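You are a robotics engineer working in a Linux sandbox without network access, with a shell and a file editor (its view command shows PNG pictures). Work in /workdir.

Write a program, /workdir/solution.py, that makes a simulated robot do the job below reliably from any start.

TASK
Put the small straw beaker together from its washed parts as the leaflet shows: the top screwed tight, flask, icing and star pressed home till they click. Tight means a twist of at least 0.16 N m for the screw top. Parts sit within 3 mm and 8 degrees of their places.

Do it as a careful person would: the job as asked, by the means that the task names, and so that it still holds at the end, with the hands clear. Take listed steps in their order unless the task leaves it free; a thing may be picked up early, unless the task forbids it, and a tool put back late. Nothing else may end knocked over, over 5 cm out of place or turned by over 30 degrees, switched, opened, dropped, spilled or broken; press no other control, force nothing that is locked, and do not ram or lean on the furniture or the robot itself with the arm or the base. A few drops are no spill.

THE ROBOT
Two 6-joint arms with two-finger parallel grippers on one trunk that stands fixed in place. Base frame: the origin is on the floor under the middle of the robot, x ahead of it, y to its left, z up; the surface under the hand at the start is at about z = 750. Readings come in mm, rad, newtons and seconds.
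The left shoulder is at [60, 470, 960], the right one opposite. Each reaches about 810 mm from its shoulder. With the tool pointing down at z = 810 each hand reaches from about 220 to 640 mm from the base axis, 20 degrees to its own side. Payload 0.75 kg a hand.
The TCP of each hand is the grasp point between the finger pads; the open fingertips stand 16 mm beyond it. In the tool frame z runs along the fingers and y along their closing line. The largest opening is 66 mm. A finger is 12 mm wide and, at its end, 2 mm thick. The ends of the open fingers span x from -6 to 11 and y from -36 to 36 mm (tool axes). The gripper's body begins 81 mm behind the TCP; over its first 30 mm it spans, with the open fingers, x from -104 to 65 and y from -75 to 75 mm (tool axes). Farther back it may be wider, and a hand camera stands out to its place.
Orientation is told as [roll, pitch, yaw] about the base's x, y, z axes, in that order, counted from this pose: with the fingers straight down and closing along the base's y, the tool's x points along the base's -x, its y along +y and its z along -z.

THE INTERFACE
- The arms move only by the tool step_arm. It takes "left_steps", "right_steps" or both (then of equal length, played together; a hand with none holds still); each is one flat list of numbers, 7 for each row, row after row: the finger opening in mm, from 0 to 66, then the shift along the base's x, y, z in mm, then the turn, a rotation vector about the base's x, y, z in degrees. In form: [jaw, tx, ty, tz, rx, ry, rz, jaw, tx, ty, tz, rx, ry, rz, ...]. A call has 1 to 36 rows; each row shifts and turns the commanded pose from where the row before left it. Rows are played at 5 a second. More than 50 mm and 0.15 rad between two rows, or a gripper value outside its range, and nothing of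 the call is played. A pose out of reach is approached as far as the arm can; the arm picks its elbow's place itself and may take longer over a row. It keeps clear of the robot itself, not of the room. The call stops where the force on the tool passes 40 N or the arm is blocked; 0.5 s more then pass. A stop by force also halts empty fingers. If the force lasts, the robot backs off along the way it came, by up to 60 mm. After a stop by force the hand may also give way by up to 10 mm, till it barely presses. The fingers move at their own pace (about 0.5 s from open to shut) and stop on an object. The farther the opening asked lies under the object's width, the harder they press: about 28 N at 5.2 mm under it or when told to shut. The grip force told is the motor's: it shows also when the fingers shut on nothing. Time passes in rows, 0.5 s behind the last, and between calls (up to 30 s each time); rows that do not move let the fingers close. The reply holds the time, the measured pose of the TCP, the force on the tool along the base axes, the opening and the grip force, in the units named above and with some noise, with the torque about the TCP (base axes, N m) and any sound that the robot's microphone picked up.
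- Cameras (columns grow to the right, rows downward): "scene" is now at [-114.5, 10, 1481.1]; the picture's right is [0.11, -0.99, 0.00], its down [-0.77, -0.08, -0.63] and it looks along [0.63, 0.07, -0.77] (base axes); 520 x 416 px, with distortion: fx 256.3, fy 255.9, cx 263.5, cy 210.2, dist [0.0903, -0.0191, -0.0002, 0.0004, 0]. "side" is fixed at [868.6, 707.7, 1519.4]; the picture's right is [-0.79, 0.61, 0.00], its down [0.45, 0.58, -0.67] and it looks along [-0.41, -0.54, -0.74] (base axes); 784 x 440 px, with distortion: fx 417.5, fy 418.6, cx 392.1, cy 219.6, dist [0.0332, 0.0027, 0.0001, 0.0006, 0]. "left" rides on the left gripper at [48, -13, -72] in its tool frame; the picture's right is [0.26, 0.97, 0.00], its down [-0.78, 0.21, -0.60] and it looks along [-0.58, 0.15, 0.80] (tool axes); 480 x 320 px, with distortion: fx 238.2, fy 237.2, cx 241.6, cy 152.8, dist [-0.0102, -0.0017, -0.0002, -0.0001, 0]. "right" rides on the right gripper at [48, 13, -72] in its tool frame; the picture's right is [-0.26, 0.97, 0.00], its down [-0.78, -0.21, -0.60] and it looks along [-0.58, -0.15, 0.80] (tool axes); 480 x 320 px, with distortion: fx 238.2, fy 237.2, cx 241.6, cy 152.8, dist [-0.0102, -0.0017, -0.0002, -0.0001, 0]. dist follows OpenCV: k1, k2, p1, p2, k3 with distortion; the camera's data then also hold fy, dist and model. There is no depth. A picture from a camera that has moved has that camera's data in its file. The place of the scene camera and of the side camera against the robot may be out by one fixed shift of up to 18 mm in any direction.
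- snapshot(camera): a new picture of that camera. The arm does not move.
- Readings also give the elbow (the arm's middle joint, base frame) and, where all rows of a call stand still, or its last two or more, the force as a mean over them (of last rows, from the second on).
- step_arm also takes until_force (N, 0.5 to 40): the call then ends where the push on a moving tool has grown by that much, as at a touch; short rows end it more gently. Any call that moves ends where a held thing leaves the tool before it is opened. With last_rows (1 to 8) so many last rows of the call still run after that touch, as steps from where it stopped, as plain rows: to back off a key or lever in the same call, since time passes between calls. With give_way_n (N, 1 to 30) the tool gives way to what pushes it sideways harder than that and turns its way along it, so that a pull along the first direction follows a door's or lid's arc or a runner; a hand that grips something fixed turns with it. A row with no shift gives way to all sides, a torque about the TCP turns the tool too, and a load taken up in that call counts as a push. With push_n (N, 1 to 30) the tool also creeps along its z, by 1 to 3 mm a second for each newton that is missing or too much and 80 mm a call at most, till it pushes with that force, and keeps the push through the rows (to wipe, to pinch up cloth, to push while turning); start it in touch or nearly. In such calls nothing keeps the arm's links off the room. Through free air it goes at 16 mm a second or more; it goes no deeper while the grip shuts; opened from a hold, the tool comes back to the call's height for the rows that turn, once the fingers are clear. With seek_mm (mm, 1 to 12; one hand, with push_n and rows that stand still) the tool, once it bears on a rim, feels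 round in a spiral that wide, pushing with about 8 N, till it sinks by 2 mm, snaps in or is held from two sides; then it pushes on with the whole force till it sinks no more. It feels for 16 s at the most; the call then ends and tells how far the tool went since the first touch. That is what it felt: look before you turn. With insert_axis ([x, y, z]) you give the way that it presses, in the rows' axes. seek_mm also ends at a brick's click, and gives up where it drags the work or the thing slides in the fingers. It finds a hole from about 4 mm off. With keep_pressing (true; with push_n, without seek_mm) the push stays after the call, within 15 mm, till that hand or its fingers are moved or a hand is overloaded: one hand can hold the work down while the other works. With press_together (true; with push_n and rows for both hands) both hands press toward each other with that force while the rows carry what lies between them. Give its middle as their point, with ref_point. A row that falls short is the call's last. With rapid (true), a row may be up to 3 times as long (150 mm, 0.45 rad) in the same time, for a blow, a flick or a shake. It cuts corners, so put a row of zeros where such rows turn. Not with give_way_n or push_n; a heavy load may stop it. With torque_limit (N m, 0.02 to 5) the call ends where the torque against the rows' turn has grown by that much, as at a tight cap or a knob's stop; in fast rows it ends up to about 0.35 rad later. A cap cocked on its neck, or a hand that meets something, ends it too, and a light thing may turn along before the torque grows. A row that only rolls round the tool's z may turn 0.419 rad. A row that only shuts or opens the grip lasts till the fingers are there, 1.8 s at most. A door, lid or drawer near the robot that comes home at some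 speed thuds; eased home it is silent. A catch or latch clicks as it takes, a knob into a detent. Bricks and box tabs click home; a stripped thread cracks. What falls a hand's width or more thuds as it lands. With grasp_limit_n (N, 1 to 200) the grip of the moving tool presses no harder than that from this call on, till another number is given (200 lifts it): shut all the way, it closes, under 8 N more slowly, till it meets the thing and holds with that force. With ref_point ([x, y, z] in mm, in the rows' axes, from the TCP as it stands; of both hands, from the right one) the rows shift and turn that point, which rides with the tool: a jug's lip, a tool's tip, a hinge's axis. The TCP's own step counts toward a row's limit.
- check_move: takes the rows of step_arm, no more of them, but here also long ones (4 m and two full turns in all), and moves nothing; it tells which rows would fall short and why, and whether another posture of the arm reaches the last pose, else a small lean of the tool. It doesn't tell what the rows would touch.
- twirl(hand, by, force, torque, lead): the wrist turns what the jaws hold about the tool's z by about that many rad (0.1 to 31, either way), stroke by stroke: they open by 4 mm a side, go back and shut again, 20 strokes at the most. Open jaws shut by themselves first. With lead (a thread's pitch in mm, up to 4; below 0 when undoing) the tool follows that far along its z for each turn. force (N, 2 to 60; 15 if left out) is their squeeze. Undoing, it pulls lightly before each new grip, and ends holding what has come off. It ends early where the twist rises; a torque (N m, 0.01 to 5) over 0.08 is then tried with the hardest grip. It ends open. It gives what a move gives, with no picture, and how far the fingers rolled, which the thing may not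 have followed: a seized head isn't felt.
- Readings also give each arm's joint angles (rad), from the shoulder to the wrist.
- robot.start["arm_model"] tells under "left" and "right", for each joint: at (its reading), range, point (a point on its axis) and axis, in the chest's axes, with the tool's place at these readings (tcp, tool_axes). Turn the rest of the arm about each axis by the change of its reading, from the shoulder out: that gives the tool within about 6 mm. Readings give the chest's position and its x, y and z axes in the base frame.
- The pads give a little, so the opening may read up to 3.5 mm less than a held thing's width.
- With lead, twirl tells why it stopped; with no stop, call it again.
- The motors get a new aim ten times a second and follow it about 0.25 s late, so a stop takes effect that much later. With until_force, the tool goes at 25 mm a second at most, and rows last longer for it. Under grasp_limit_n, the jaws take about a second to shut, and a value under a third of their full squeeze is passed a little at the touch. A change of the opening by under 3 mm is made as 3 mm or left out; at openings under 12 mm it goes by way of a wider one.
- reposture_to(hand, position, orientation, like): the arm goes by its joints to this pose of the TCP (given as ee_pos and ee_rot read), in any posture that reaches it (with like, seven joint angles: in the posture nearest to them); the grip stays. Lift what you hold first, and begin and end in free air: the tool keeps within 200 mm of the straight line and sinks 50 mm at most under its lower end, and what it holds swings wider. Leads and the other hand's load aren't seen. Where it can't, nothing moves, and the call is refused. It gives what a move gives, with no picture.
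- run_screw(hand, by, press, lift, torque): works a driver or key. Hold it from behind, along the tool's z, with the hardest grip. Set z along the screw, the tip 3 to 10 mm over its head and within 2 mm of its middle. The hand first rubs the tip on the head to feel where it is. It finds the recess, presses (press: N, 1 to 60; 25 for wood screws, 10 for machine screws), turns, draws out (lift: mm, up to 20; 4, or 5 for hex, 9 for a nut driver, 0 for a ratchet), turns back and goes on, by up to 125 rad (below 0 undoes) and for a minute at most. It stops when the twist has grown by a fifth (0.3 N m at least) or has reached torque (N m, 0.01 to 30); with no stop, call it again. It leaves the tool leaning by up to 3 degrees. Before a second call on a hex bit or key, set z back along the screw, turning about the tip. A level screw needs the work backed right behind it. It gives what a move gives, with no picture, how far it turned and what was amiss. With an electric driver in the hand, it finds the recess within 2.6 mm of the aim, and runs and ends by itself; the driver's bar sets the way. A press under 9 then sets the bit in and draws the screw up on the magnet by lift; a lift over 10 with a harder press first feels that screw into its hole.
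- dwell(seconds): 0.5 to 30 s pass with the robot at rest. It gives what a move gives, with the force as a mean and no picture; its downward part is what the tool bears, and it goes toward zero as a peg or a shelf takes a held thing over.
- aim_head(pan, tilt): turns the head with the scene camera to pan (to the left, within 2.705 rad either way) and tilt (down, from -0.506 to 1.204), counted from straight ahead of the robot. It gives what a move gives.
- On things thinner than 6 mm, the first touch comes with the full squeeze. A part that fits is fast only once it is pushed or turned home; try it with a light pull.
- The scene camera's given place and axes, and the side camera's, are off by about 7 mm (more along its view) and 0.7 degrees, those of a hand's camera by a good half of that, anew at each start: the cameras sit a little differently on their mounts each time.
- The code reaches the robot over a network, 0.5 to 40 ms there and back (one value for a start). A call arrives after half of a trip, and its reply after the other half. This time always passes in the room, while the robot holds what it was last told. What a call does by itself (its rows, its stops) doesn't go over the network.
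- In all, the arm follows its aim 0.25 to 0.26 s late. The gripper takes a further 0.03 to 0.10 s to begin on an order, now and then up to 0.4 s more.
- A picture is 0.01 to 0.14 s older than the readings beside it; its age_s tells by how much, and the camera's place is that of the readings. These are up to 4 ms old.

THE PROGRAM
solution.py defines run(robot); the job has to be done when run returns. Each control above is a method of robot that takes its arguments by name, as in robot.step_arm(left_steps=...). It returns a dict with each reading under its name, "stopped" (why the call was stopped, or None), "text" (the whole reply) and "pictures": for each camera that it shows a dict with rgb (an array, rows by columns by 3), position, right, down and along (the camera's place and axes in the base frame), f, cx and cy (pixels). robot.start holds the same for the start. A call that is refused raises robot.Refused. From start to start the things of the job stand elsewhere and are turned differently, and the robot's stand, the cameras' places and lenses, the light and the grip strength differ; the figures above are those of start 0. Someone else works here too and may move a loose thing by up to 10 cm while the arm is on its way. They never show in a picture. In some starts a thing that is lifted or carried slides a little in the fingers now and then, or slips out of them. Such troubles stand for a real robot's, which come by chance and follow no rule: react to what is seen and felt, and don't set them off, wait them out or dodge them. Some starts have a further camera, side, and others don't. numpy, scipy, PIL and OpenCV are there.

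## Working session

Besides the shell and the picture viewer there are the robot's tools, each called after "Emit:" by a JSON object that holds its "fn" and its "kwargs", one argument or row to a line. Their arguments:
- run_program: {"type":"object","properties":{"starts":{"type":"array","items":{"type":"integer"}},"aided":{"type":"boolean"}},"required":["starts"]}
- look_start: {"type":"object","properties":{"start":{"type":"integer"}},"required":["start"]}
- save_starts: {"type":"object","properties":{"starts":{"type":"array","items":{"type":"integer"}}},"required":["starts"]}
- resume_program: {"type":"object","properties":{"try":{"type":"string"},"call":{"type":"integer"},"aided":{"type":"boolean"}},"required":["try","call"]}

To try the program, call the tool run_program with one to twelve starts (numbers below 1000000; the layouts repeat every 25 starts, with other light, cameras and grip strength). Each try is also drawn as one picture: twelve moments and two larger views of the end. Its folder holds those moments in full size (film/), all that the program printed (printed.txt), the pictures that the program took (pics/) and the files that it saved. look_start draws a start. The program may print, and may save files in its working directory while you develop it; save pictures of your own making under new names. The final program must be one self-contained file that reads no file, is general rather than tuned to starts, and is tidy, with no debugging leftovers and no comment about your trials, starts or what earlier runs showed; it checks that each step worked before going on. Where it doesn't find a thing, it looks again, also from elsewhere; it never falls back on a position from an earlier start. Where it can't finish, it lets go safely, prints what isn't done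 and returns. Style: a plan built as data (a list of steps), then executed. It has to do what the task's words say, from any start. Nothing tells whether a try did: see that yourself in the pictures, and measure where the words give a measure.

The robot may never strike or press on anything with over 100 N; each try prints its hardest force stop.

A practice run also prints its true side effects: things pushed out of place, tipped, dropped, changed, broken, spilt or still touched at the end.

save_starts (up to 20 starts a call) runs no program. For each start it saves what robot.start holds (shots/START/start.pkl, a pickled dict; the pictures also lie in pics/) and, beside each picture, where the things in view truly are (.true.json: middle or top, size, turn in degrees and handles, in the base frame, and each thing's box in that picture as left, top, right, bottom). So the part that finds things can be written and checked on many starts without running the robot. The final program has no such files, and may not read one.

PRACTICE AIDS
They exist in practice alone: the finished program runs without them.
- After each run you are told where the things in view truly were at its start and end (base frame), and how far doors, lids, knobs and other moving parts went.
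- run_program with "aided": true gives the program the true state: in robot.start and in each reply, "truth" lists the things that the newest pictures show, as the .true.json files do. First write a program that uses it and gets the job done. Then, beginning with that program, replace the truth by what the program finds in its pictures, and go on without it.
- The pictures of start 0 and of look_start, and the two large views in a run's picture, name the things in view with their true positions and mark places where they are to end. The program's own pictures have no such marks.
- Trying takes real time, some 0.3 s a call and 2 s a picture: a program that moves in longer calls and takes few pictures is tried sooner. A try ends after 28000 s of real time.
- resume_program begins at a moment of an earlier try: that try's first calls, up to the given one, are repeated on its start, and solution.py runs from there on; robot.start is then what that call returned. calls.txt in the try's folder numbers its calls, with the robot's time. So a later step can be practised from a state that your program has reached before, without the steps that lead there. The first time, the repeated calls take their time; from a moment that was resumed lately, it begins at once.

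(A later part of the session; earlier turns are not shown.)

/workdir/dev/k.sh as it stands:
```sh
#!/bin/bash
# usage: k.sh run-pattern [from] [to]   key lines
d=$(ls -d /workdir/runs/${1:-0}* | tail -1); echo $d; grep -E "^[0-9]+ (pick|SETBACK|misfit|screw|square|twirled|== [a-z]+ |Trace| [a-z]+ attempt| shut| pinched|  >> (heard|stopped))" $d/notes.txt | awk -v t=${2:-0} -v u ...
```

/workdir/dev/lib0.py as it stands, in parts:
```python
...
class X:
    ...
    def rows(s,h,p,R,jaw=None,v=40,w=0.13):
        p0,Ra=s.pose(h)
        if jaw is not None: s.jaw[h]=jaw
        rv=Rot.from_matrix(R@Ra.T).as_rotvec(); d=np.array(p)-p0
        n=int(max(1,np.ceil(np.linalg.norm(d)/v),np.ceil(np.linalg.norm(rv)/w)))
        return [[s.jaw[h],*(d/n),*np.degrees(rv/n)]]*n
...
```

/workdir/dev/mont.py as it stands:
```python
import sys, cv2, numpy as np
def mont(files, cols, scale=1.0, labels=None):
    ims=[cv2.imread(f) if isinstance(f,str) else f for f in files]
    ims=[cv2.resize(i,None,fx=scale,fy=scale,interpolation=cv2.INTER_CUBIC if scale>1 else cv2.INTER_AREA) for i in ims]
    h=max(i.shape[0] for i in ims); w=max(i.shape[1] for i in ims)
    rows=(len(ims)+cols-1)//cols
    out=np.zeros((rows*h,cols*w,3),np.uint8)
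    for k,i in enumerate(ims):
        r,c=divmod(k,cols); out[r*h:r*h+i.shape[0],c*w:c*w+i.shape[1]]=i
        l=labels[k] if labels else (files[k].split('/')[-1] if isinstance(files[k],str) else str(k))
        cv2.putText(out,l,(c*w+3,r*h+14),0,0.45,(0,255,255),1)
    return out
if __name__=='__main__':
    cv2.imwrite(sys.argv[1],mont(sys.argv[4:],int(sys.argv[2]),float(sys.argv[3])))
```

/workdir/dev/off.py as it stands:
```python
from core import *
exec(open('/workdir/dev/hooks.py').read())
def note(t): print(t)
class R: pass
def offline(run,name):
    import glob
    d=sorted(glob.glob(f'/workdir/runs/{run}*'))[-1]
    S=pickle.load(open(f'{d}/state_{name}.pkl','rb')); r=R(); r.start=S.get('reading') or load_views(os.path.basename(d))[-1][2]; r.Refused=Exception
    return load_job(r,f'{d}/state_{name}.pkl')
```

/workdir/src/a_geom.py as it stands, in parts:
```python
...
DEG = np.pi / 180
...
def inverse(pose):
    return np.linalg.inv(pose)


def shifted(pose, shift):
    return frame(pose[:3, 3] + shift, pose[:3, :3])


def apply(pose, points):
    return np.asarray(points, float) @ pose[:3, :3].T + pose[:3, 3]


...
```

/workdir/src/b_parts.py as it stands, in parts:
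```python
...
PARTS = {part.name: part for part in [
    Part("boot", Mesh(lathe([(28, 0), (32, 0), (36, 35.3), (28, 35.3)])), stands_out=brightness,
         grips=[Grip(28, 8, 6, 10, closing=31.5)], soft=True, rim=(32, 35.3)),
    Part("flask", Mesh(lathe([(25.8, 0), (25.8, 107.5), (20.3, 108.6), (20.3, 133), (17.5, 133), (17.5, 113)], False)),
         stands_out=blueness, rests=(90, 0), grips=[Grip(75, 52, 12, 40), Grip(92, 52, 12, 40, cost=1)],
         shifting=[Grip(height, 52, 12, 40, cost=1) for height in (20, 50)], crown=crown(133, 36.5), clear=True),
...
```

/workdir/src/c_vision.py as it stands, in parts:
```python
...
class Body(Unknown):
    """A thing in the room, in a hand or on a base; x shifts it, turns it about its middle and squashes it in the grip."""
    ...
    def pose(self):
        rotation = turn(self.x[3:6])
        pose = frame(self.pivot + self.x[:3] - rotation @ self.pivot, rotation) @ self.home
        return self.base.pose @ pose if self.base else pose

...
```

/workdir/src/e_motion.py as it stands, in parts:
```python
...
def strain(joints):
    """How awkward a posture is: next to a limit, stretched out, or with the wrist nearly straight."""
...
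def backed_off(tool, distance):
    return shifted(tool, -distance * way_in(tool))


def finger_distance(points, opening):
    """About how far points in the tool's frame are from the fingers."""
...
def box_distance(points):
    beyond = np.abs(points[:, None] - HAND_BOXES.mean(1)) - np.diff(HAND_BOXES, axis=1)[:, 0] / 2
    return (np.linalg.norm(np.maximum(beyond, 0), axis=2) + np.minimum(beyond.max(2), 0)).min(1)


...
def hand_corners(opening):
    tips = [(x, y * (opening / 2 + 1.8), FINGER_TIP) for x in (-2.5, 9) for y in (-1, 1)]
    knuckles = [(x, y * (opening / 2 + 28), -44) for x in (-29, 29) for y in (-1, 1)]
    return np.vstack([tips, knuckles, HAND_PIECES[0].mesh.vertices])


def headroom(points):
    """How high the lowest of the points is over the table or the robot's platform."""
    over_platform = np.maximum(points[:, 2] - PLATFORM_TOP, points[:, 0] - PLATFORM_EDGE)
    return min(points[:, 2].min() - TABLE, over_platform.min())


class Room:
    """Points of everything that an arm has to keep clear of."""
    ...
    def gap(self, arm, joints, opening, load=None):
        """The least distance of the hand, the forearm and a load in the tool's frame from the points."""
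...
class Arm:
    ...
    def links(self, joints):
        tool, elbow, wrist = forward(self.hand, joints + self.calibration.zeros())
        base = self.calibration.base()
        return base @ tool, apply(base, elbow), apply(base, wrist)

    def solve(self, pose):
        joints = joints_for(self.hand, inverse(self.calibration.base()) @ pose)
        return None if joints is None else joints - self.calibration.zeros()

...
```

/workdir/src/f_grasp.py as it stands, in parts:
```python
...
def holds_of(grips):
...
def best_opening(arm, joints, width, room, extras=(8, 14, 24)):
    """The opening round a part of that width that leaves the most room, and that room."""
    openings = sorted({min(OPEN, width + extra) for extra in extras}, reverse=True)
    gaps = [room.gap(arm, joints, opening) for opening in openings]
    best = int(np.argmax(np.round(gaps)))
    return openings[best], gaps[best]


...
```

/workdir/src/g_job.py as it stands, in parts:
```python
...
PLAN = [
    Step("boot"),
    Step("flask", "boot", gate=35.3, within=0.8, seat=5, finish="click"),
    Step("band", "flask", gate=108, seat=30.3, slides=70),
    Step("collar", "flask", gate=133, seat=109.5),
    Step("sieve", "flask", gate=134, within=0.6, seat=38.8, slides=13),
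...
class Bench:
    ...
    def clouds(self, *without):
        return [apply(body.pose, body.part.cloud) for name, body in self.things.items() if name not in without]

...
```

```bash
cd /workdir/dev; cat t5.py | head -40; cat > t6.py <<'E'
from off import *
import core,time
core.note=print
job=offline('042_start106','star')
print(job.arms[1].calibration.x[:3],job.arms[1].calibration.x[3:11]/DEG)
step=PLAN[10]; name='star'
for dy in (0,-11):
    job.things['board']=Body(PARTS['board'],shifted(job.things['board'].pose,[3*(dy<0),dy,0]))
    body=job.things[name]
    own=apply(body.pose,body.part.cloud); print(' lowest',own[:,2].min()); others=job.clouds(name); room,alone,whole=Room(others),Room([own]),Room([*others,own]); rows=[]
    G=[*body.part.grips,*body.part.shifting]
    for hold in holds_of(G):
        tool=body.pose@inverse(hold.pose)
        if tool[2,2]<.05 and abs(tool[2,1])<.55:
            for arm in job.arms:
                q=arm.solve(tool)
                if strain(q)<np.inf:
                    op,g=best_opening(arm,q,hold.grip.width,whole); sb=strain(arm.solve(backed_off(tool,60)))
                    ab=min(whole.gap(arm,arm.solve(backed_off(tool,d)),op) for d in (12,30,60)) if sb<np.inf else -9
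                    T=arm.links(q)[0]; L=apply(inverse(T),whole.points); fd=finger_distance(L,op); bd=box_distance(L)-6; rows.append((min(g,ab,alone.gap(arm,q,hold.grip.width+5)+1),f" fing {fd.min():.1f} {L[fd.argmin()].round()} box {bd.min():.1f} {L[bd.argmin()].round()} {whole.points[bd.argmin()].round()} head {headroom(apply(T,hand_corners(op))):.1f}  g{G.index(hold.grip)} cant {hold.grip.cant} {arm.hand} lean {hold.lean} spin {hold.spin} z {tool[:3,2].round(2)} strain {strain(q):.1f} back {sb:.1f} alone {alone.gap(arm,q,hold.grip.width+5):.1f} gap {g:.1f} room {room.gap(arm,q,hold.grip.width):.1f} above {ab:.1f} q {np.degrees(q).round()}"))
    print(len(rows))
    for r in sorted(rows)[::-1][:8]: print(r[1])
E
python t6.py
```

```text
from truth import *
import sys,core
class Fake:
    Refused=RuntimeError
    def __init__(s,n): s.start=pickle.load(open(f'/workdir/shots/{n}/start.pkl','rb'))
def nothing(*a): pass
core.log_view=core.calibrate_mount=core.note=nothing
n=6; job=Job(Fake(n)); D=start_truth(n); job.things={k:Body(PARTS[k],home_of(k,t)) for k,t in D.items() if k in('board','star','leaflet')}; body=job.things['star']
print(body.pose.round(2))
own=apply(body.pose,body.part.cloud); room=Room(job.clouds('star')); alone=Room([own]); rows=[]
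for h in (38,11,29):
  c=apply(body.pose,[0,0,h])
  for arm in job.arms:
    for yaw in range(-90,120,5):
        for lean in range(10,90,4):
          for flip in (0,1):
            R=tool_rotation(yaw*DEG,lean*DEG)@turn(flip*np.pi*Z)
            T=frame(c-R@[FINGER_MIDDLE,0,FINGER_TIP-1.5],R); q=arm.solve(T)
            if strain(q)<np.inf:
                g=room.gap(arm,q,60); rows.append((round(g,1),h,arm.hand,yaw,lean,flip,round(strain(q),1),round(alone.gap(arm,q,66),1),round(alone.gap(arm,q,46),1)))
for r in sorted(rows)[::-1][:30]: print(r)
[ 2.07 -4.6  -0.37] [ 0.46 -0.13 -0.66 -0.27  0.44  2.81 -2.9  -1.04]
 lowest 750.069723637458
77
 fing 1.0 [-26. -62. -77.] box -15.5 [-27. -64. -92.] [ 596. -125.  826.] head 1.9  g34 cant 80 right lean -130 spin 90 z [ 0.61  0.17 -0.77] strain 3.5 back 0.9 alone 1.7 gap -9.5 room -9.5 above -5.1 q [  29.   64.   49.  -20.   32. -149.]
 fing 4.0 [ 2. 29. 14.] box -15.9 [ 55. -18. -88.] [ 608. -225.  804.] head 2.0  g36 cant 90 right lean 130 spin 270 z [ 0.58  0.28 -0.76] strain 3.0 back 0.6 alone 2.1 gap -9.9 room -9.9 above -2.4 q [27. 64. 49. -4. 30.  7.]
 fing 3.1 [  2. -30.  16.] box -16.6 [-57.   9. -97.] [ 604. -238.  804.] head 1.8  g38 cant 100 right lean -130 spin 90 z [ 0.53  0.38 -0.76] strain 3.4 back 1.2 alone 1.6 gap -10.6 room -10.6 above 0.4 q [ 24.  63.  51.  14.  30. 161.]
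 fing 0.4 [-28. -61. -72.] box -17.1 [-18. -64. -94.] [ 596. -125.  826.] head 1.5  g34 cant 80 right lean -135 spin 90 z [ 0.68  0.18 -0.71] strain 2.4 back 0.9 alone 1.6 gap -11.1 room -11.1 above -6.6 q [  30.   62.   56.  -32.   24. -138.]
 fing 0.9 [ 28.  62. -80.] box -17.1 [ 25.  64. -94.] [ 596. -125.  826.] head 1.7  g34 cant 80 right lean 135 spin 270 z [ 0.68  0.18 -0.71] strain 2.4 back 0.7 alone 1.8 gap -11.1 room -11.1 above -6.6 q [ 29.  63.  53. -30.  25.  40.]
 fing 0.4 [ 27.  61. -74.] box -17.7 [ 13.  63. -93.] [ 600. -125.  825.] head 1.4  g34 cant 80 right lean 140 spin 270 z [ 0.74  0.19 -0.65] strain 2.3 back 1.2 alone 1.5 gap -11.7 room -11.7 above -7.5 q [ 30.  62.  59. -49.  19.  60.]
 fing 0.1 [-25. -61. -68.] box -17.7 [ -6. -63. -93.] [ 600. -125.  825.] head -9.4  g34 cant 80 right lean -140 spin 90 z [ 0.74  0.19 -0.65] strain 2.4 back 1.3 alone -9.4 gap -11.7 room -11.7 above -7.5 q [  30.   61.   60.  -53.   18. -116.]
 fing 0.4 [-28. -61. -74.] box -18.1 [-15. -63. -94.] [ 600. -125.  825.] head -0.3  g33 cant 80 right lean -135 spin 90 z [ 0.68  0.18 -0.71] strain 2.7 back 0.9 alone -0.2 gap -12.1 room -12.1 above -7.7 q [  30.   63.   55.  -31.   24. -138.]
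 lowest 750.069723637458
77
 fing 3.1 [ 26.  64. -64.] box -11.5 [ 18.  69. -87.] [ 603. -133.  831.] head 2.0  g36 cant 90 right lean 130 spin 270 z [ 0.58  0.28 -0.76] strain 3.0 back 0.6 alone 2.1 gap -5.5 room -5.5 above -2.3 q [27. 64. 49. -4. 30.  7.]
 fing 2.6 [ 27.  64. -60.] box -11.6 [  9.  69. -87.] [ 603. -133.  831.] head 1.6  g36 cant 90 right lean 135 spin 270 z [ 0.64  0.3  -0.71] strain 2.1 back 0.9 alone 1.7 gap -5.6 room -5.6 above -4.5 q [27. 62. 56. -6. 20.  9.]
 fing 2.6 [ 27.  64. -63.] box -13.1 [ 16.  68. -89.] [ 599. -136.  826.] head -0.1  g35 cant 90 right lean 135 spin 270 z [ 0.64  0.3  -0.71] strain 2.3 back 0.9 alone -0.0 gap -7.1 room -7.1 above -5.1 q [27. 62. 55. -6. 21.  9.]
 fing 2.2 [ 27.  63. -58.] box -13.1 [  7.  68. -90.] [ 599. -136.  826.] head -0.3  g35 cant 90 right lean 140 spin 270 z [ 0.7   0.32 -0.64] strain 4.3 back inf alone -0.2 gap -7.1 room -7.1 above -9.0 q [ 27.  61.  60. -13.  12.  16.]
 fing -7.8 [-21. -53. -69.] box -18.9 [-24. -57. -97.] [ 597. -132.  832.] head 1.9  g34 cant 80 right lean -130 spin 90 z [ 0.61  0.17 -0.77] strain 3.5 back 0.9 alone 1.7 gap -12.9 room -12.9 above -9.4 q [  29.   64.   49.  -20.   32. -149.]
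 fing 3.1 [  2. -30.  16.] box -19.2 [-59.  19. -99.] [ 607. -249.  804.] head 1.8  g38 cant 100 right lean -130 spin 90 z [ 0.53  0.38 -0.76] strain 3.4 back 1.2 alone 1.6 gap -13.2 room -13.2 above -1.4 q [ 24.  63.  51.  14.  30. 161.]
 fing 3.1 [  2. -30.  14.] box -21.5 [ -59.   19. -102.] [ 607. -249.  804.] head -0.1  g37 cant 100 right lean -130 spin 90 z [ 0.53  0.38 -0.76] strain 3.9 back 1.2 alone -0.0 gap -15.5 room -15.5 above -3.9 q [ 24.  64.  50.  14.  30. 161.]
 fing -7.8 [ 20.  53. -71.] box -22.2 [ 21.  57. -99.] [ 597. -132.  832.] head 1.7  g34 cant 80 right lean 135 spin 270 z [ 0.68  0.18 -0.71] strain 2.4 back 0.7 alone 1.8 gap -16.2 room -16.2 above -9.0 q [ 29.  63.  53. -30.  25.  40.]
```

```bash
cd /workdir; for r in 106 107 108 148; do echo $r; awk '/ pick /{p=1;next} p&&/  m[0-9]+ /{print;p=0}' runs/042_start$r/notes.txt | cut -c1-150; done
```

```text
106
76   m015 0.74 boot at [348.6  50.9 748.7] tilt 0.1 d [-1.   2.  -1.1] [-0.  -0.1 -0.4] sq 0.00 true-est [-9.6 -2.9  0.6] tilt 0
118   m019 0.79 flask at [615.   31.9 777.3] tilt 90.2 d [-1.7  0.8  1.2] [ 0.2 -0.4 -0.7] sq 0.00 true-est [-9.2 -4.6 -1. ] tilt 90
200   m028 0.97 band at [538.8 347.1 750.6] tilt 0.3 d [-0.9 -0.1  0.6] [ 0.2 -0.2 -0.1] sq -0.00 true-est [-8.8 -5.  -0.4] tilt 0
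220   m029 0.00 band at [540.4 347.4 750.6] tilt 0.3 d [ 1.6  0.3 -0. ] [ 0.   0.  -0.4] sq 0.00 true-est [ 21.6 -65.3  -0.4] tilt 0
224   m030 0.96 band at [571.8 286.9 750.8] tilt 0.3 d [-0.3  1.4  0.8] [ 0.1 -0.2  0.3] sq 0.00 true-est [-9.7 -4.9 -0.6] tilt 0
293   m037 0.86 collar at [ 444.9 -222.5  809. ] tilt 1.1 d [ 0.3 -0.7  1. ] [ 0.1 -0.7  0.3] sq 0.00 true-est [-12.4  -0.7  -0.7] tilt 0
379   m044 0.93 sieve at [691.9 519.8 750.8] tilt 1.1 d [-0.7 -0.7  0.7] [-0.5 -0.8  0.7] sq 0.00 true-est [-9.1 -5.2 -0.3] tilt 0
468   m051 0.93 seal at [521.2 -44.1 772.4] tilt 0.3 d [ 0.3 -1.5 -0.3] [ 0.1 -1.   0.7] sq -0.00 true-est [-11.2  -0.9  -0.8] tilt 0
508   m052 0.90 seal at [521.9 -54.9 772.1] tilt 0.4 d [  0.7 -10.8  -0.3] [ 0.4 -0.4  2.2] sq 0.00 true-est [-10.9  -1.1  -0.5] tilt 0
540   m053 0.05 seal at [522.5 -54.2 772. ] tilt 0.3 d [ 0.6  0.7 -0.1] [-0.2  0.3 -1.3] sq -0.00 true-est [-11.5   6.2  -1.4] tilt 38
703   m094 0.31 seal at [516.  -38.3 773.6] tilt 1.6 d [-2.7  2.4  0. ] [-0.2  0.  -0.5] sq 0.00 true-est [-5.  -9.7 -3. ] tilt 38
1057   m175 0.85 seal at [520.2 -45.6 770.7] tilt 37.3 d [-1.5  1.3  0. ] [-2.3 -0.   2.8] sq -0.00 true-est [-9.2 -3.8  0.4] tilt 38
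1098   m178 0.95 seal at [419.7  70.  750.4] tilt 0.2 d [-0.8  0.6 -0.4] [-0.1  0.1 -1.8] sq -0.00 true-est [-9.7 -4.  -0.8] tilt 0
1217   m195 0.88 top at [467.4 243.3 751.8] tilt 0.4 d [-1.6  1.5  1.9] [ 0.  -0.4 -3.3] sq -0.00 true-est [-8.2 -4.2 -1.3] tilt 0
1498   m214 0.03 straw at [ 608.5 -233.3  757.6] tilt 0.6 d [ 1.8 -0.3  0. ] [ 0.   0.1 -0.3] sq 0.00 true-est [ -9.  -11.2   0.9] tilt 0
1507   m217 0.83 straw at [ 614.6 -243.6  757.2] tilt 1.4 d [ 0.6  0.3 -0.1] [-0.2 -1.1  3.2] sq 0.00 true-est [-13.   -1.    1.4] tilt 0
1589   m224 0.12 loop at [ 524.4 -117.2  772.6] tilt 1.3 d [ 2.1 -4.3 -0. ] [-0.2  0.  -3.3] sq -0.00 true-est [-10.4  -8.8  -0.7] tilt 0
1660   m231 0.92 icing at [445.5 450.8 750.9] tilt 0.4 d [-1.3 -0.2  1. ] [-0.  -0.3  1.2] sq 0.00 true-est [-7.5 -4.8 -0.6] tilt 0
107
75   m015 0.68 boot at [628.7 431.8 751.4] tilt 1.2 d [-1.8  0.6  1.3] [-1.   0.7 -0.6] sq -0.00 true-est [-0.9 -2.1 -2.1] tilt 0
128   m019 0.91 flask at [581.6 268.6 777.2] tilt 90.2 d [-1.1  1.1  0.8] [0.2 0.1 0. ] sq 0.00 true-est [-1.5 -2.2 -1. ] tilt 90
266   m035 0.93 band at [510.4 355.5 750.6] tilt 0.3 d [-0.7  0.1  0.5] [-0.1  0.2 -1.7] sq 0.00 true-est [-1.4 -2.6 -0.4] tilt 0
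337   m042 0.93 collar at [ 614.4 -332.5  809.7] tilt 0.3 d [-2.   0.4  1.2] [-0.4  0.1 -0.2] sq 0.00 true-est [-1.3  0.6 -1.4] tilt 0
412   m049 0.87 sieve at [567.1 594.3 749.5] tilt 0.7 d [ 0.5  0.1 -0.4] [-0.4 -0.4  0.1] sq 0.00 true-est [-3.6 -2.7  1. ] tilt 0
493   m056 0.92 seal at [478.4 -11.  771.7] tilt 0.8 d [-0.9  1.6  0.2] [-0.8 -0.2 -0.7] sq -0.00 true-est [-1.4 -1.1 -0.1] tilt 0
516   m057 0.26 seal at [478.8  -7.4 771.6] tilt 1.0 d [ 0.4  3.6 -0. ] [-0.2 -0.   0.8] sq -0.00 true-est [ 0.2  1.4 -1. ] tilt 43
604   m072 0.91 seal at [480.4  -5.7 769.9] tilt 43.0 d [-1.   2.1  0.5] [ 0.8 -0.  -0.4] sq 0.00 true-est [-1.6 -1.9  1.3] tilt 43
718   m089 0.87 top at [479.8 169.5 750.4] tilt 1.1 d [-1.3  1.1  0.6] [1.1 0.2 0.7] sq 0.00 true-est [-0.9 -2.1  0.1] tilt 0
997   m108 0.90 straw at [ 545.2 -211.7  757.7] tilt 0.8 d [-0.5 -1.6  0.2] [ 0.3 -0.4  0.2] sq -0.00 true-est [-2.4  1.2  0.8] tilt 0
1093   m117 0.91 loop at [470.3 -84.7 772.3] tilt 1.1 d [-1.9 -2.2  0.6] [ 0.5 -0.9  0.7] sq 0.00 true-est [-0.8  1.6 -0.1] tilt 0
1162   m124 0.90 icing at [283.3 218.6 750.1] tilt 0.1 d [-0.8  1.2  0.1] [-0.1  0.1 -0.4] sq -0.00 true-est [-1.3 -2.6  0.1] tilt 0
1259   m133 0.88 star at [ 485.7 -107.5  767.5] tilt 93.2 d [-0.8 -3.4  0.7] [-1.1  0.4 -0.8] sq 0.00 true-est [-0.8  3.1 -0.9] tilt 93
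1305   m136 0.92 star at [ 352.5 -317.8  758.3] tilt 93.0 d [-1.7 -1.7  1.2] [-0.1 -0.4 -0.7] sq 0.00 true-est [-0.3  3.8  0.2] tilt 93
108
75   m015 0.66 boot at [514.6 180.8 751.2] tilt 1.3 d [-0.5  0.7  1.2] [ 0.1  1.4 -0.9] sq -0.00 true-est [-3.   1.3 -1.9] tilt 0
120   m019 0.90 flask at [297.9 623.7 777.8] tilt 89.8 d [-1.5  1.1  2.3] [-0.7  0.2  0.2] sq 0.00 true-est [-6.6 -2.  -2. ] tilt 90
207   m028 0.95 band at [403.7 303.7 750.6] tilt 0.3 d [-1.2 -1.7  0.7] [ 0.2 -0.1  0.6] sq 0.00 true-est [-3.7  1.4 -0.4] tilt 0
277   m035 0.94 collar at [ 455.  -216.1  809.2] tilt 0.6 d [-1.2 -0.1  0.8] [-0.6  0.5  0.2] sq -0.00 true-est [ 1.1  3.4 -0.9] tilt 0
348   m042 0.87 sieve at [508.6 297.  750.3] tilt 1.2 d [0.  0.3 0.3] [-1.   0.9 -0.1] sq -0.00 true-est [-5.2  0.   0.2] tilt 0
424   m049 0.92 seal at [463.3  59.  772.5] tilt 0.2 d [ 0.2 -0.2  0.7] [-0.2 -0.9  0.9] sq -0.00 true-est [-2.3  2.  -0.9] tilt 0
539   m066 0.88 top at [514.9 464.2 752.1] tilt 0.4 d [-0.1  0.8  1.9] [ 0.3 -0.2  1.9] sq 0.00 true-est [-6.8 -0.1 -1.6] tilt 0
720   m079 0.87 straw at [ 550.4 -131.   757.6] tilt 0.6 d [-0.8 -0.3  0.3] [ 0.2 -0.5  1.2] sq 0.00 true-est [-0.7  3.2  0.9] tilt 0
815   m086 0.93 loop at [462.2 -11.8 772.3] tilt 0.5 d [-1.7 -0.2  0.1] [ 0.5 -0.6  0.4] sq 0.00 true-est [-0.3  2.8 -0.2] tilt 0
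918   m095 0.96 icing at [564.6 630.4 752. ] tilt 0.5 d [0.4 1.2 1.5] [ 0.4 -0.2  1.1] sq -0.00 true-est [-9.5 -0.4 -1.8] tilt 0
1007   m102 0.85 star at [342.5  38.2 758.5] tilt 91.5 d [-0.7  2.7  0.5] [-1.4 -0.5 -0.1] sq -0.00 true-est [-0.5 -1.1 -0.8] tilt 93
1029   m103 0.08 star at [341.8  34.5 758.5] tilt 91.7 d [-0.4 -3.6 -0.1] [0.2 0.2 0.5] sq -0.00 true-est [  6.9 -27.5  -0.7] tilt 93
1039   m104 0.90 star at [348.2   6.8 760.2] tilt 93.6 d [ 0.5 -1.5  0.9] [ 0.9 -1.1 -0. ] sq 0.00 true-est [ 0.3  0.2 -1.4] tilt 93
148
75   m015 0.85 boot at [370.  221.9 750.5] tilt 1.0 d [-0.7  1.   0.6] [-1.1 -0.3  0.9] sq -0.00 true-est [ 1.1 -2.2 -1.1] tilt 0
119   m019 0.91 flask at [532.3 394.9 778.4] tilt 90.8 d [-1.6  1.   1.7] [ 0.2  0.9 -0.1] sq 0.00 true-est [ 0.4 -2.2 -1.5] tilt 90
199   m028 0.97 band at [398.8 385.7 750.2] tilt 0.2 d [-0.3 -0.1  0.2] [ 0.1  0.3 -0.5] sq -0.00 true-est [ 0.2 -2.7  0. ] tilt 0
265   m035 0.94 collar at [520.5  56.  811. ] tilt 0.4 d [-1.3  1.   1.6] [-0.5 -0.  -0.3] sq 0.00 true-est [ 0.4 -1.8 -2.7] tilt 0
343   m044 0.90 sieve at [541.6 456.6 749.6] tilt 0.3 d [ 0.3  0.3 -0.3] [ 0.1  0.  -1.3] sq 0.00 true-est [-1.5 -2.4  0.9] tilt 0
428   m051 0.93 seal at [500.  -53.3 773.2] tilt 0.7 d [0.4 0.5 0.7] [ 0.6 -0.8  0.2] sq 0.00 true-est [-0.   1.3 -1.6] tilt 0
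544   m068 0.86 top at [539.6 180.7 751.3] tilt 0.9 d [-1.3  0.5  1.6] [ 0.8  0.3 -0.4] sq -0.00 true-est [ 1.3 -1.4 -0.8] tilt 0
749   m081 0.87 straw at [ 560.2 -252.2  757.7] tilt 0.4 d [-0.3  1.1  0.2] [-0.5 -0.8  1.5] sq 0.00 true-est [0.4 1.3 0.8] tilt 0
840   m088 0.93 loop at [ 489.2 -122.7  773. ] tilt 0.9 d [-1.4  0.6  0.2] [ 0.3 -1.   0. ] sq -0.00 true-est [ 1.8  1.5 -0.8] tilt 0
914   m095 0.93 icing at [336.3 501.9 750.6] tilt 0.2 d [-0.3  0.1  0.8] [-0.2 -0.   1.1] sq 0.00 true-est [-0.3 -2.9 -0.3] tilt 0
1041   m106 0.84 star at [ 697.2 -151.6  760.1] tilt 93.7 d [-0.4  1.1  1. ] [ 1.  -1.4 -1.2] sq -0.00 true-est [-1.5 -0.1 -1.2] tilt 93
1089   m109 0.91 star at [ 312.9 -312.8  759.2] tilt 92.3 d [-1.8  1.9 -0.2] [1.  0.3 0.6] sq -0.00 true-est [ 2.4  2.1 -1. ] tilt 93
```

```bash
cd /workdir; grep -E "twirl|>>|screw|misfit top|SETBACK top" runs/042_start107/notes.txt | awk '$1>700 && $1<1000' | cut -c1-330; echo; grep -E "twirl|>>|screw|misfit top|SETBACK top" runs/042_start106/notes.txt | awk '$1>1200 && $1<1500' | cut -c1-330; dev/k.sh 042_start108 890 1200 | cut -c1-900
```

```text
780 misfit top [4.7 1.4 0.3 0. ] support 0.82
780 screw left holder cost 5.9 z [-0.18  0.93 -0.33] open 66.0
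862   >> fingers rolled: 6.004
862   >> strokes: 4
862 twirled None w 65.9 (np.float64(11.264485881337464), array([ 0.29828554, -2.35312027,  0.        ]), array([-0.00487173, -0.00141289, -0.22285507])) F [ 0.2 -1.   0.3] [-0.4  0.2  0.5] q [63. 39. 58.  0. 83. 15.] T [0.05, 0.06, 0.06]
894   >> fingers rolled: 3.334
894   >> strokes: 3
894   >> stopped: the grip shut on nothing
894 twirled the grip shut on nothing w 16.7 (np.float64(15.254852760688209), array([-0.49845434,  0.50210631,  0.        ]), array([-0.00353584,  0.00193209,  0.07507376])) F [-1.6  0.7 -3.3] [0.2 1.9 0.5] q [63. 40. 57.  0. 84. -2.] T [-0.15, -0.05, -0.03]
907 misfit top [1.2 1.3 1.6 0. ] support 0.83
907 SETBACK top: the top is not home
910 screw right holder cost 6.4 z [-0.17 -0.93 -0.34] open 66.0
980   >> fingers rolled: 3.089
980   >> strokes: 4
980   >> stopped: the twist at the wrist rose to the torque asked for
980 twirled the twist at the wrist rose to the torque asked for w 65.9 (np.float64(-3.442554230080077), array([-0.40385743,  1.37248674,  0.        ]), array([ 0.00790501, -0.00713653,  0.20365467])) F [-1.3 -0.1 -0.6] [-0.2 -0.7  1. ] q [64. 37. 65. -2. 78. 16.] T [-0.01, -0.04, -0.03]
993 misfit top [0.1 1.4 0.5 0. ] support 0.79

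1269 misfit top [6.1 2.  0.8 0. ] support 0.86
1269 screw left holder cost 5.6 z [-0.2   0.92 -0.33] open 60
1358   >> fingers rolled: 6.004
1358   >> strokes: 4
1358 twirled None w 66.0 (np.float64(2.9102789331377608), array([-0.70699925, -0.970916  ,  0.        ]), array([-0.0224055 ,  0.00197866,  0.47190991])) F [ 0.5 -1.9  0.2] [0.2 0.3 2.5] q [ 64.  40.  59.  -1.  84. -23.] T [0.0, 0.06, 0.04]
1386   >> fingers rolled: 6.004
1386   >> strokes: 4
1386 twirled None w 66.0 (np.float64(4.1038497334689055), array([-0.60138986,  1.71284849,  0.        ]), array([-0.02103819,  0.00335767,  0.16618441])) F [-0.4  0.8  0.8] [-0.4  0.4  1.8] q [64. 41. 57. -1. 85. -5.] T [0.03, -0.02, 0.0]
1399   >> fingers rolled: 1.169
1399   >> strokes: 3
1399   >> stopped: the twist at the wrist rose to the torque asked for
1399 twirled the twist at the wrist rose to the torque asked for w 66.0 (np.float64(-2.1351338154719315), array([0.18698194, 1.79233011, 0.        ]), array([-0.01392943, -0.00457373,  1.56385526])) F [ 0.6 -0.6  0.1] [-0.6 -0.2 -0.7] q [ 64.  40.  59.  -0.  83. -85.] T [0.01, -0.02, -0.04]
1412 misfit top [2.4 1.  0.5 0. ] support 0.57
1412 SETBACK top: the top is not home
1414 screw right holder cost 6.0 z [-0.12 -0.93 -0.34] open 60
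1480   >> fingers rolled: 0.105
1480   >> strokes: 2
1480   >> stopped: the twist at the wrist rose to the torque asked for
1480 twirled the twist at the wrist rose to the torque asked for w 66.0 (np.float64(1.738845474390473), array([ 0.17829856, -3.97078075,  0.        ]), array([-0.00965495,  0.00616637,  0.17776046])) F [-1.2 -0.2  0.2] [-0.6  1.1  0.6] q [64. 38. 65. -3. 80. 14.] T [-0.01, 0.0, -0.06]
1493 misfit top [-0.4  0.8  0.4  0. ] support 0.81
/workdir/runs/042_start108
 | 910 pick icing left cost 5.9 lean 20 open 66.0 | shut 50.5 | icing attempt 0: 21.3 of 25.0 left; [-0.4 -0.6 0. ] | hop attempt 0: 2.5 | >> heard: snap | misfit icing [0.3 0.2 0.3 0. ] support 0.77
993 == star call 812 real 1692 | 993 pick star left cost 9.9 lean -100 open 64 | shut 13.9
1017 SETBACK star: the fingers missed | 1025 pick star left cost 9.6 lean -100 open 64 | 1029 pick star left cost 13.9 lean 120 open 64 | shut 38.4 | star attempt 0: 15.8 of 20.0 left; [0.7 0.6 0. ] | hop attempt 0: 2.2 | >> heard: snap | misfit star [-1.4 0.2 0.4 0.9] support 0.79
1097 == end call 902 real 1823
```

```bash
cd /workdir; python dev/mont.py view/a.png 2 0.8 runs/042_start108/m102_0* runs/042_start108/m105_0* runs/042_start107/m137_0* runs/042_start148/m110_0*; grep -A12 "pick star" runs/042_start108/notes.txt | grep -v glide | cut -c1-200 | head; awk '$1>=1012 && $1<=1018' runs/042_start108/notes.txt | cut -c1-200
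```

```text
993 pick star left cost 9.9 direct True lean -100 open 64 tool z [ 0.03 -0.12 -0.99] q [ 56.  50.  68.   4.  58. 154.]
1007   m102 0.85 star at [342.5  38.2 758.5] tilt 91.5 d [-0.7  2.7  0.5] [-1.4 -0.5 -0.1] sq -0.00 true-est [-0.5 -1.1 -0.8] tilt 93
--
1025 pick star left cost 9.6 direct True lean -100 open 64 tool z [ 0.04 -0.14 -0.99] q [ 56.  48.  71.   4.  55. 153.]
1029   m103 0.08 star at [341.8  34.5 758.5] tilt 91.7 d [-0.4 -3.6 -0.1] [0.2 0.2 0.5] sq -0.00 true-est [  6.9 -27.5  -0.7] tilt 93
1029     guess star share 0.81 support 0.74 at [354. -20. 758.] axis [ 0.22 -0.97 -0.05]
1029     guess star share 0.74 support 0.13 at [359. -30. 757.] axis [-0.13  0.99 -0.05]
1029 pick star left cost 13.9 direct True lean 120 open 64 tool z [ 0.1  -0.44 -0.89] q [ 55.  46.  81.  20.  32. -40.]
1039   m104 0.90 star at [348.2   6.8 760.2] tilt 93.6 d [ 0.5 -1.5  0.9] [ 0.9 -1.1 -0. ] sq 0.00 true-est [ 0.3  0.2 -1.4] tilt 93
1012    glide ahead 4.6 off [ 0.7 -1.4  0.1] twist 0.8 push 0.8
1013    glide ahead 2.6 off [-0.7 -0.4  0. ] twist 0.0 push 2.3
1014    glide ahead 1.9 off [-1.   0.8 -0.1] twist 0.0 push -0.0
1014    glide ahead 0.8 off [-0.5  0.  -0. ] twist 0.0 push 0.1
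1015    glide ahead -1.1 off [-0.  -0.7  0.1] twist 0.0 push 0.6
1017  shut 13.9 force 33.1 at (np.float64(-1.213150769277547), array([ 0.31467984, -0.75132274,  0.07527938]))
1017 SETBACK star: the fingers missed
1017 == setback827 call 827 cpu 219 real 1711
1018    glide ahead 22.0 off [-0. -0.  0.] twist 0.0 push -1.2
```

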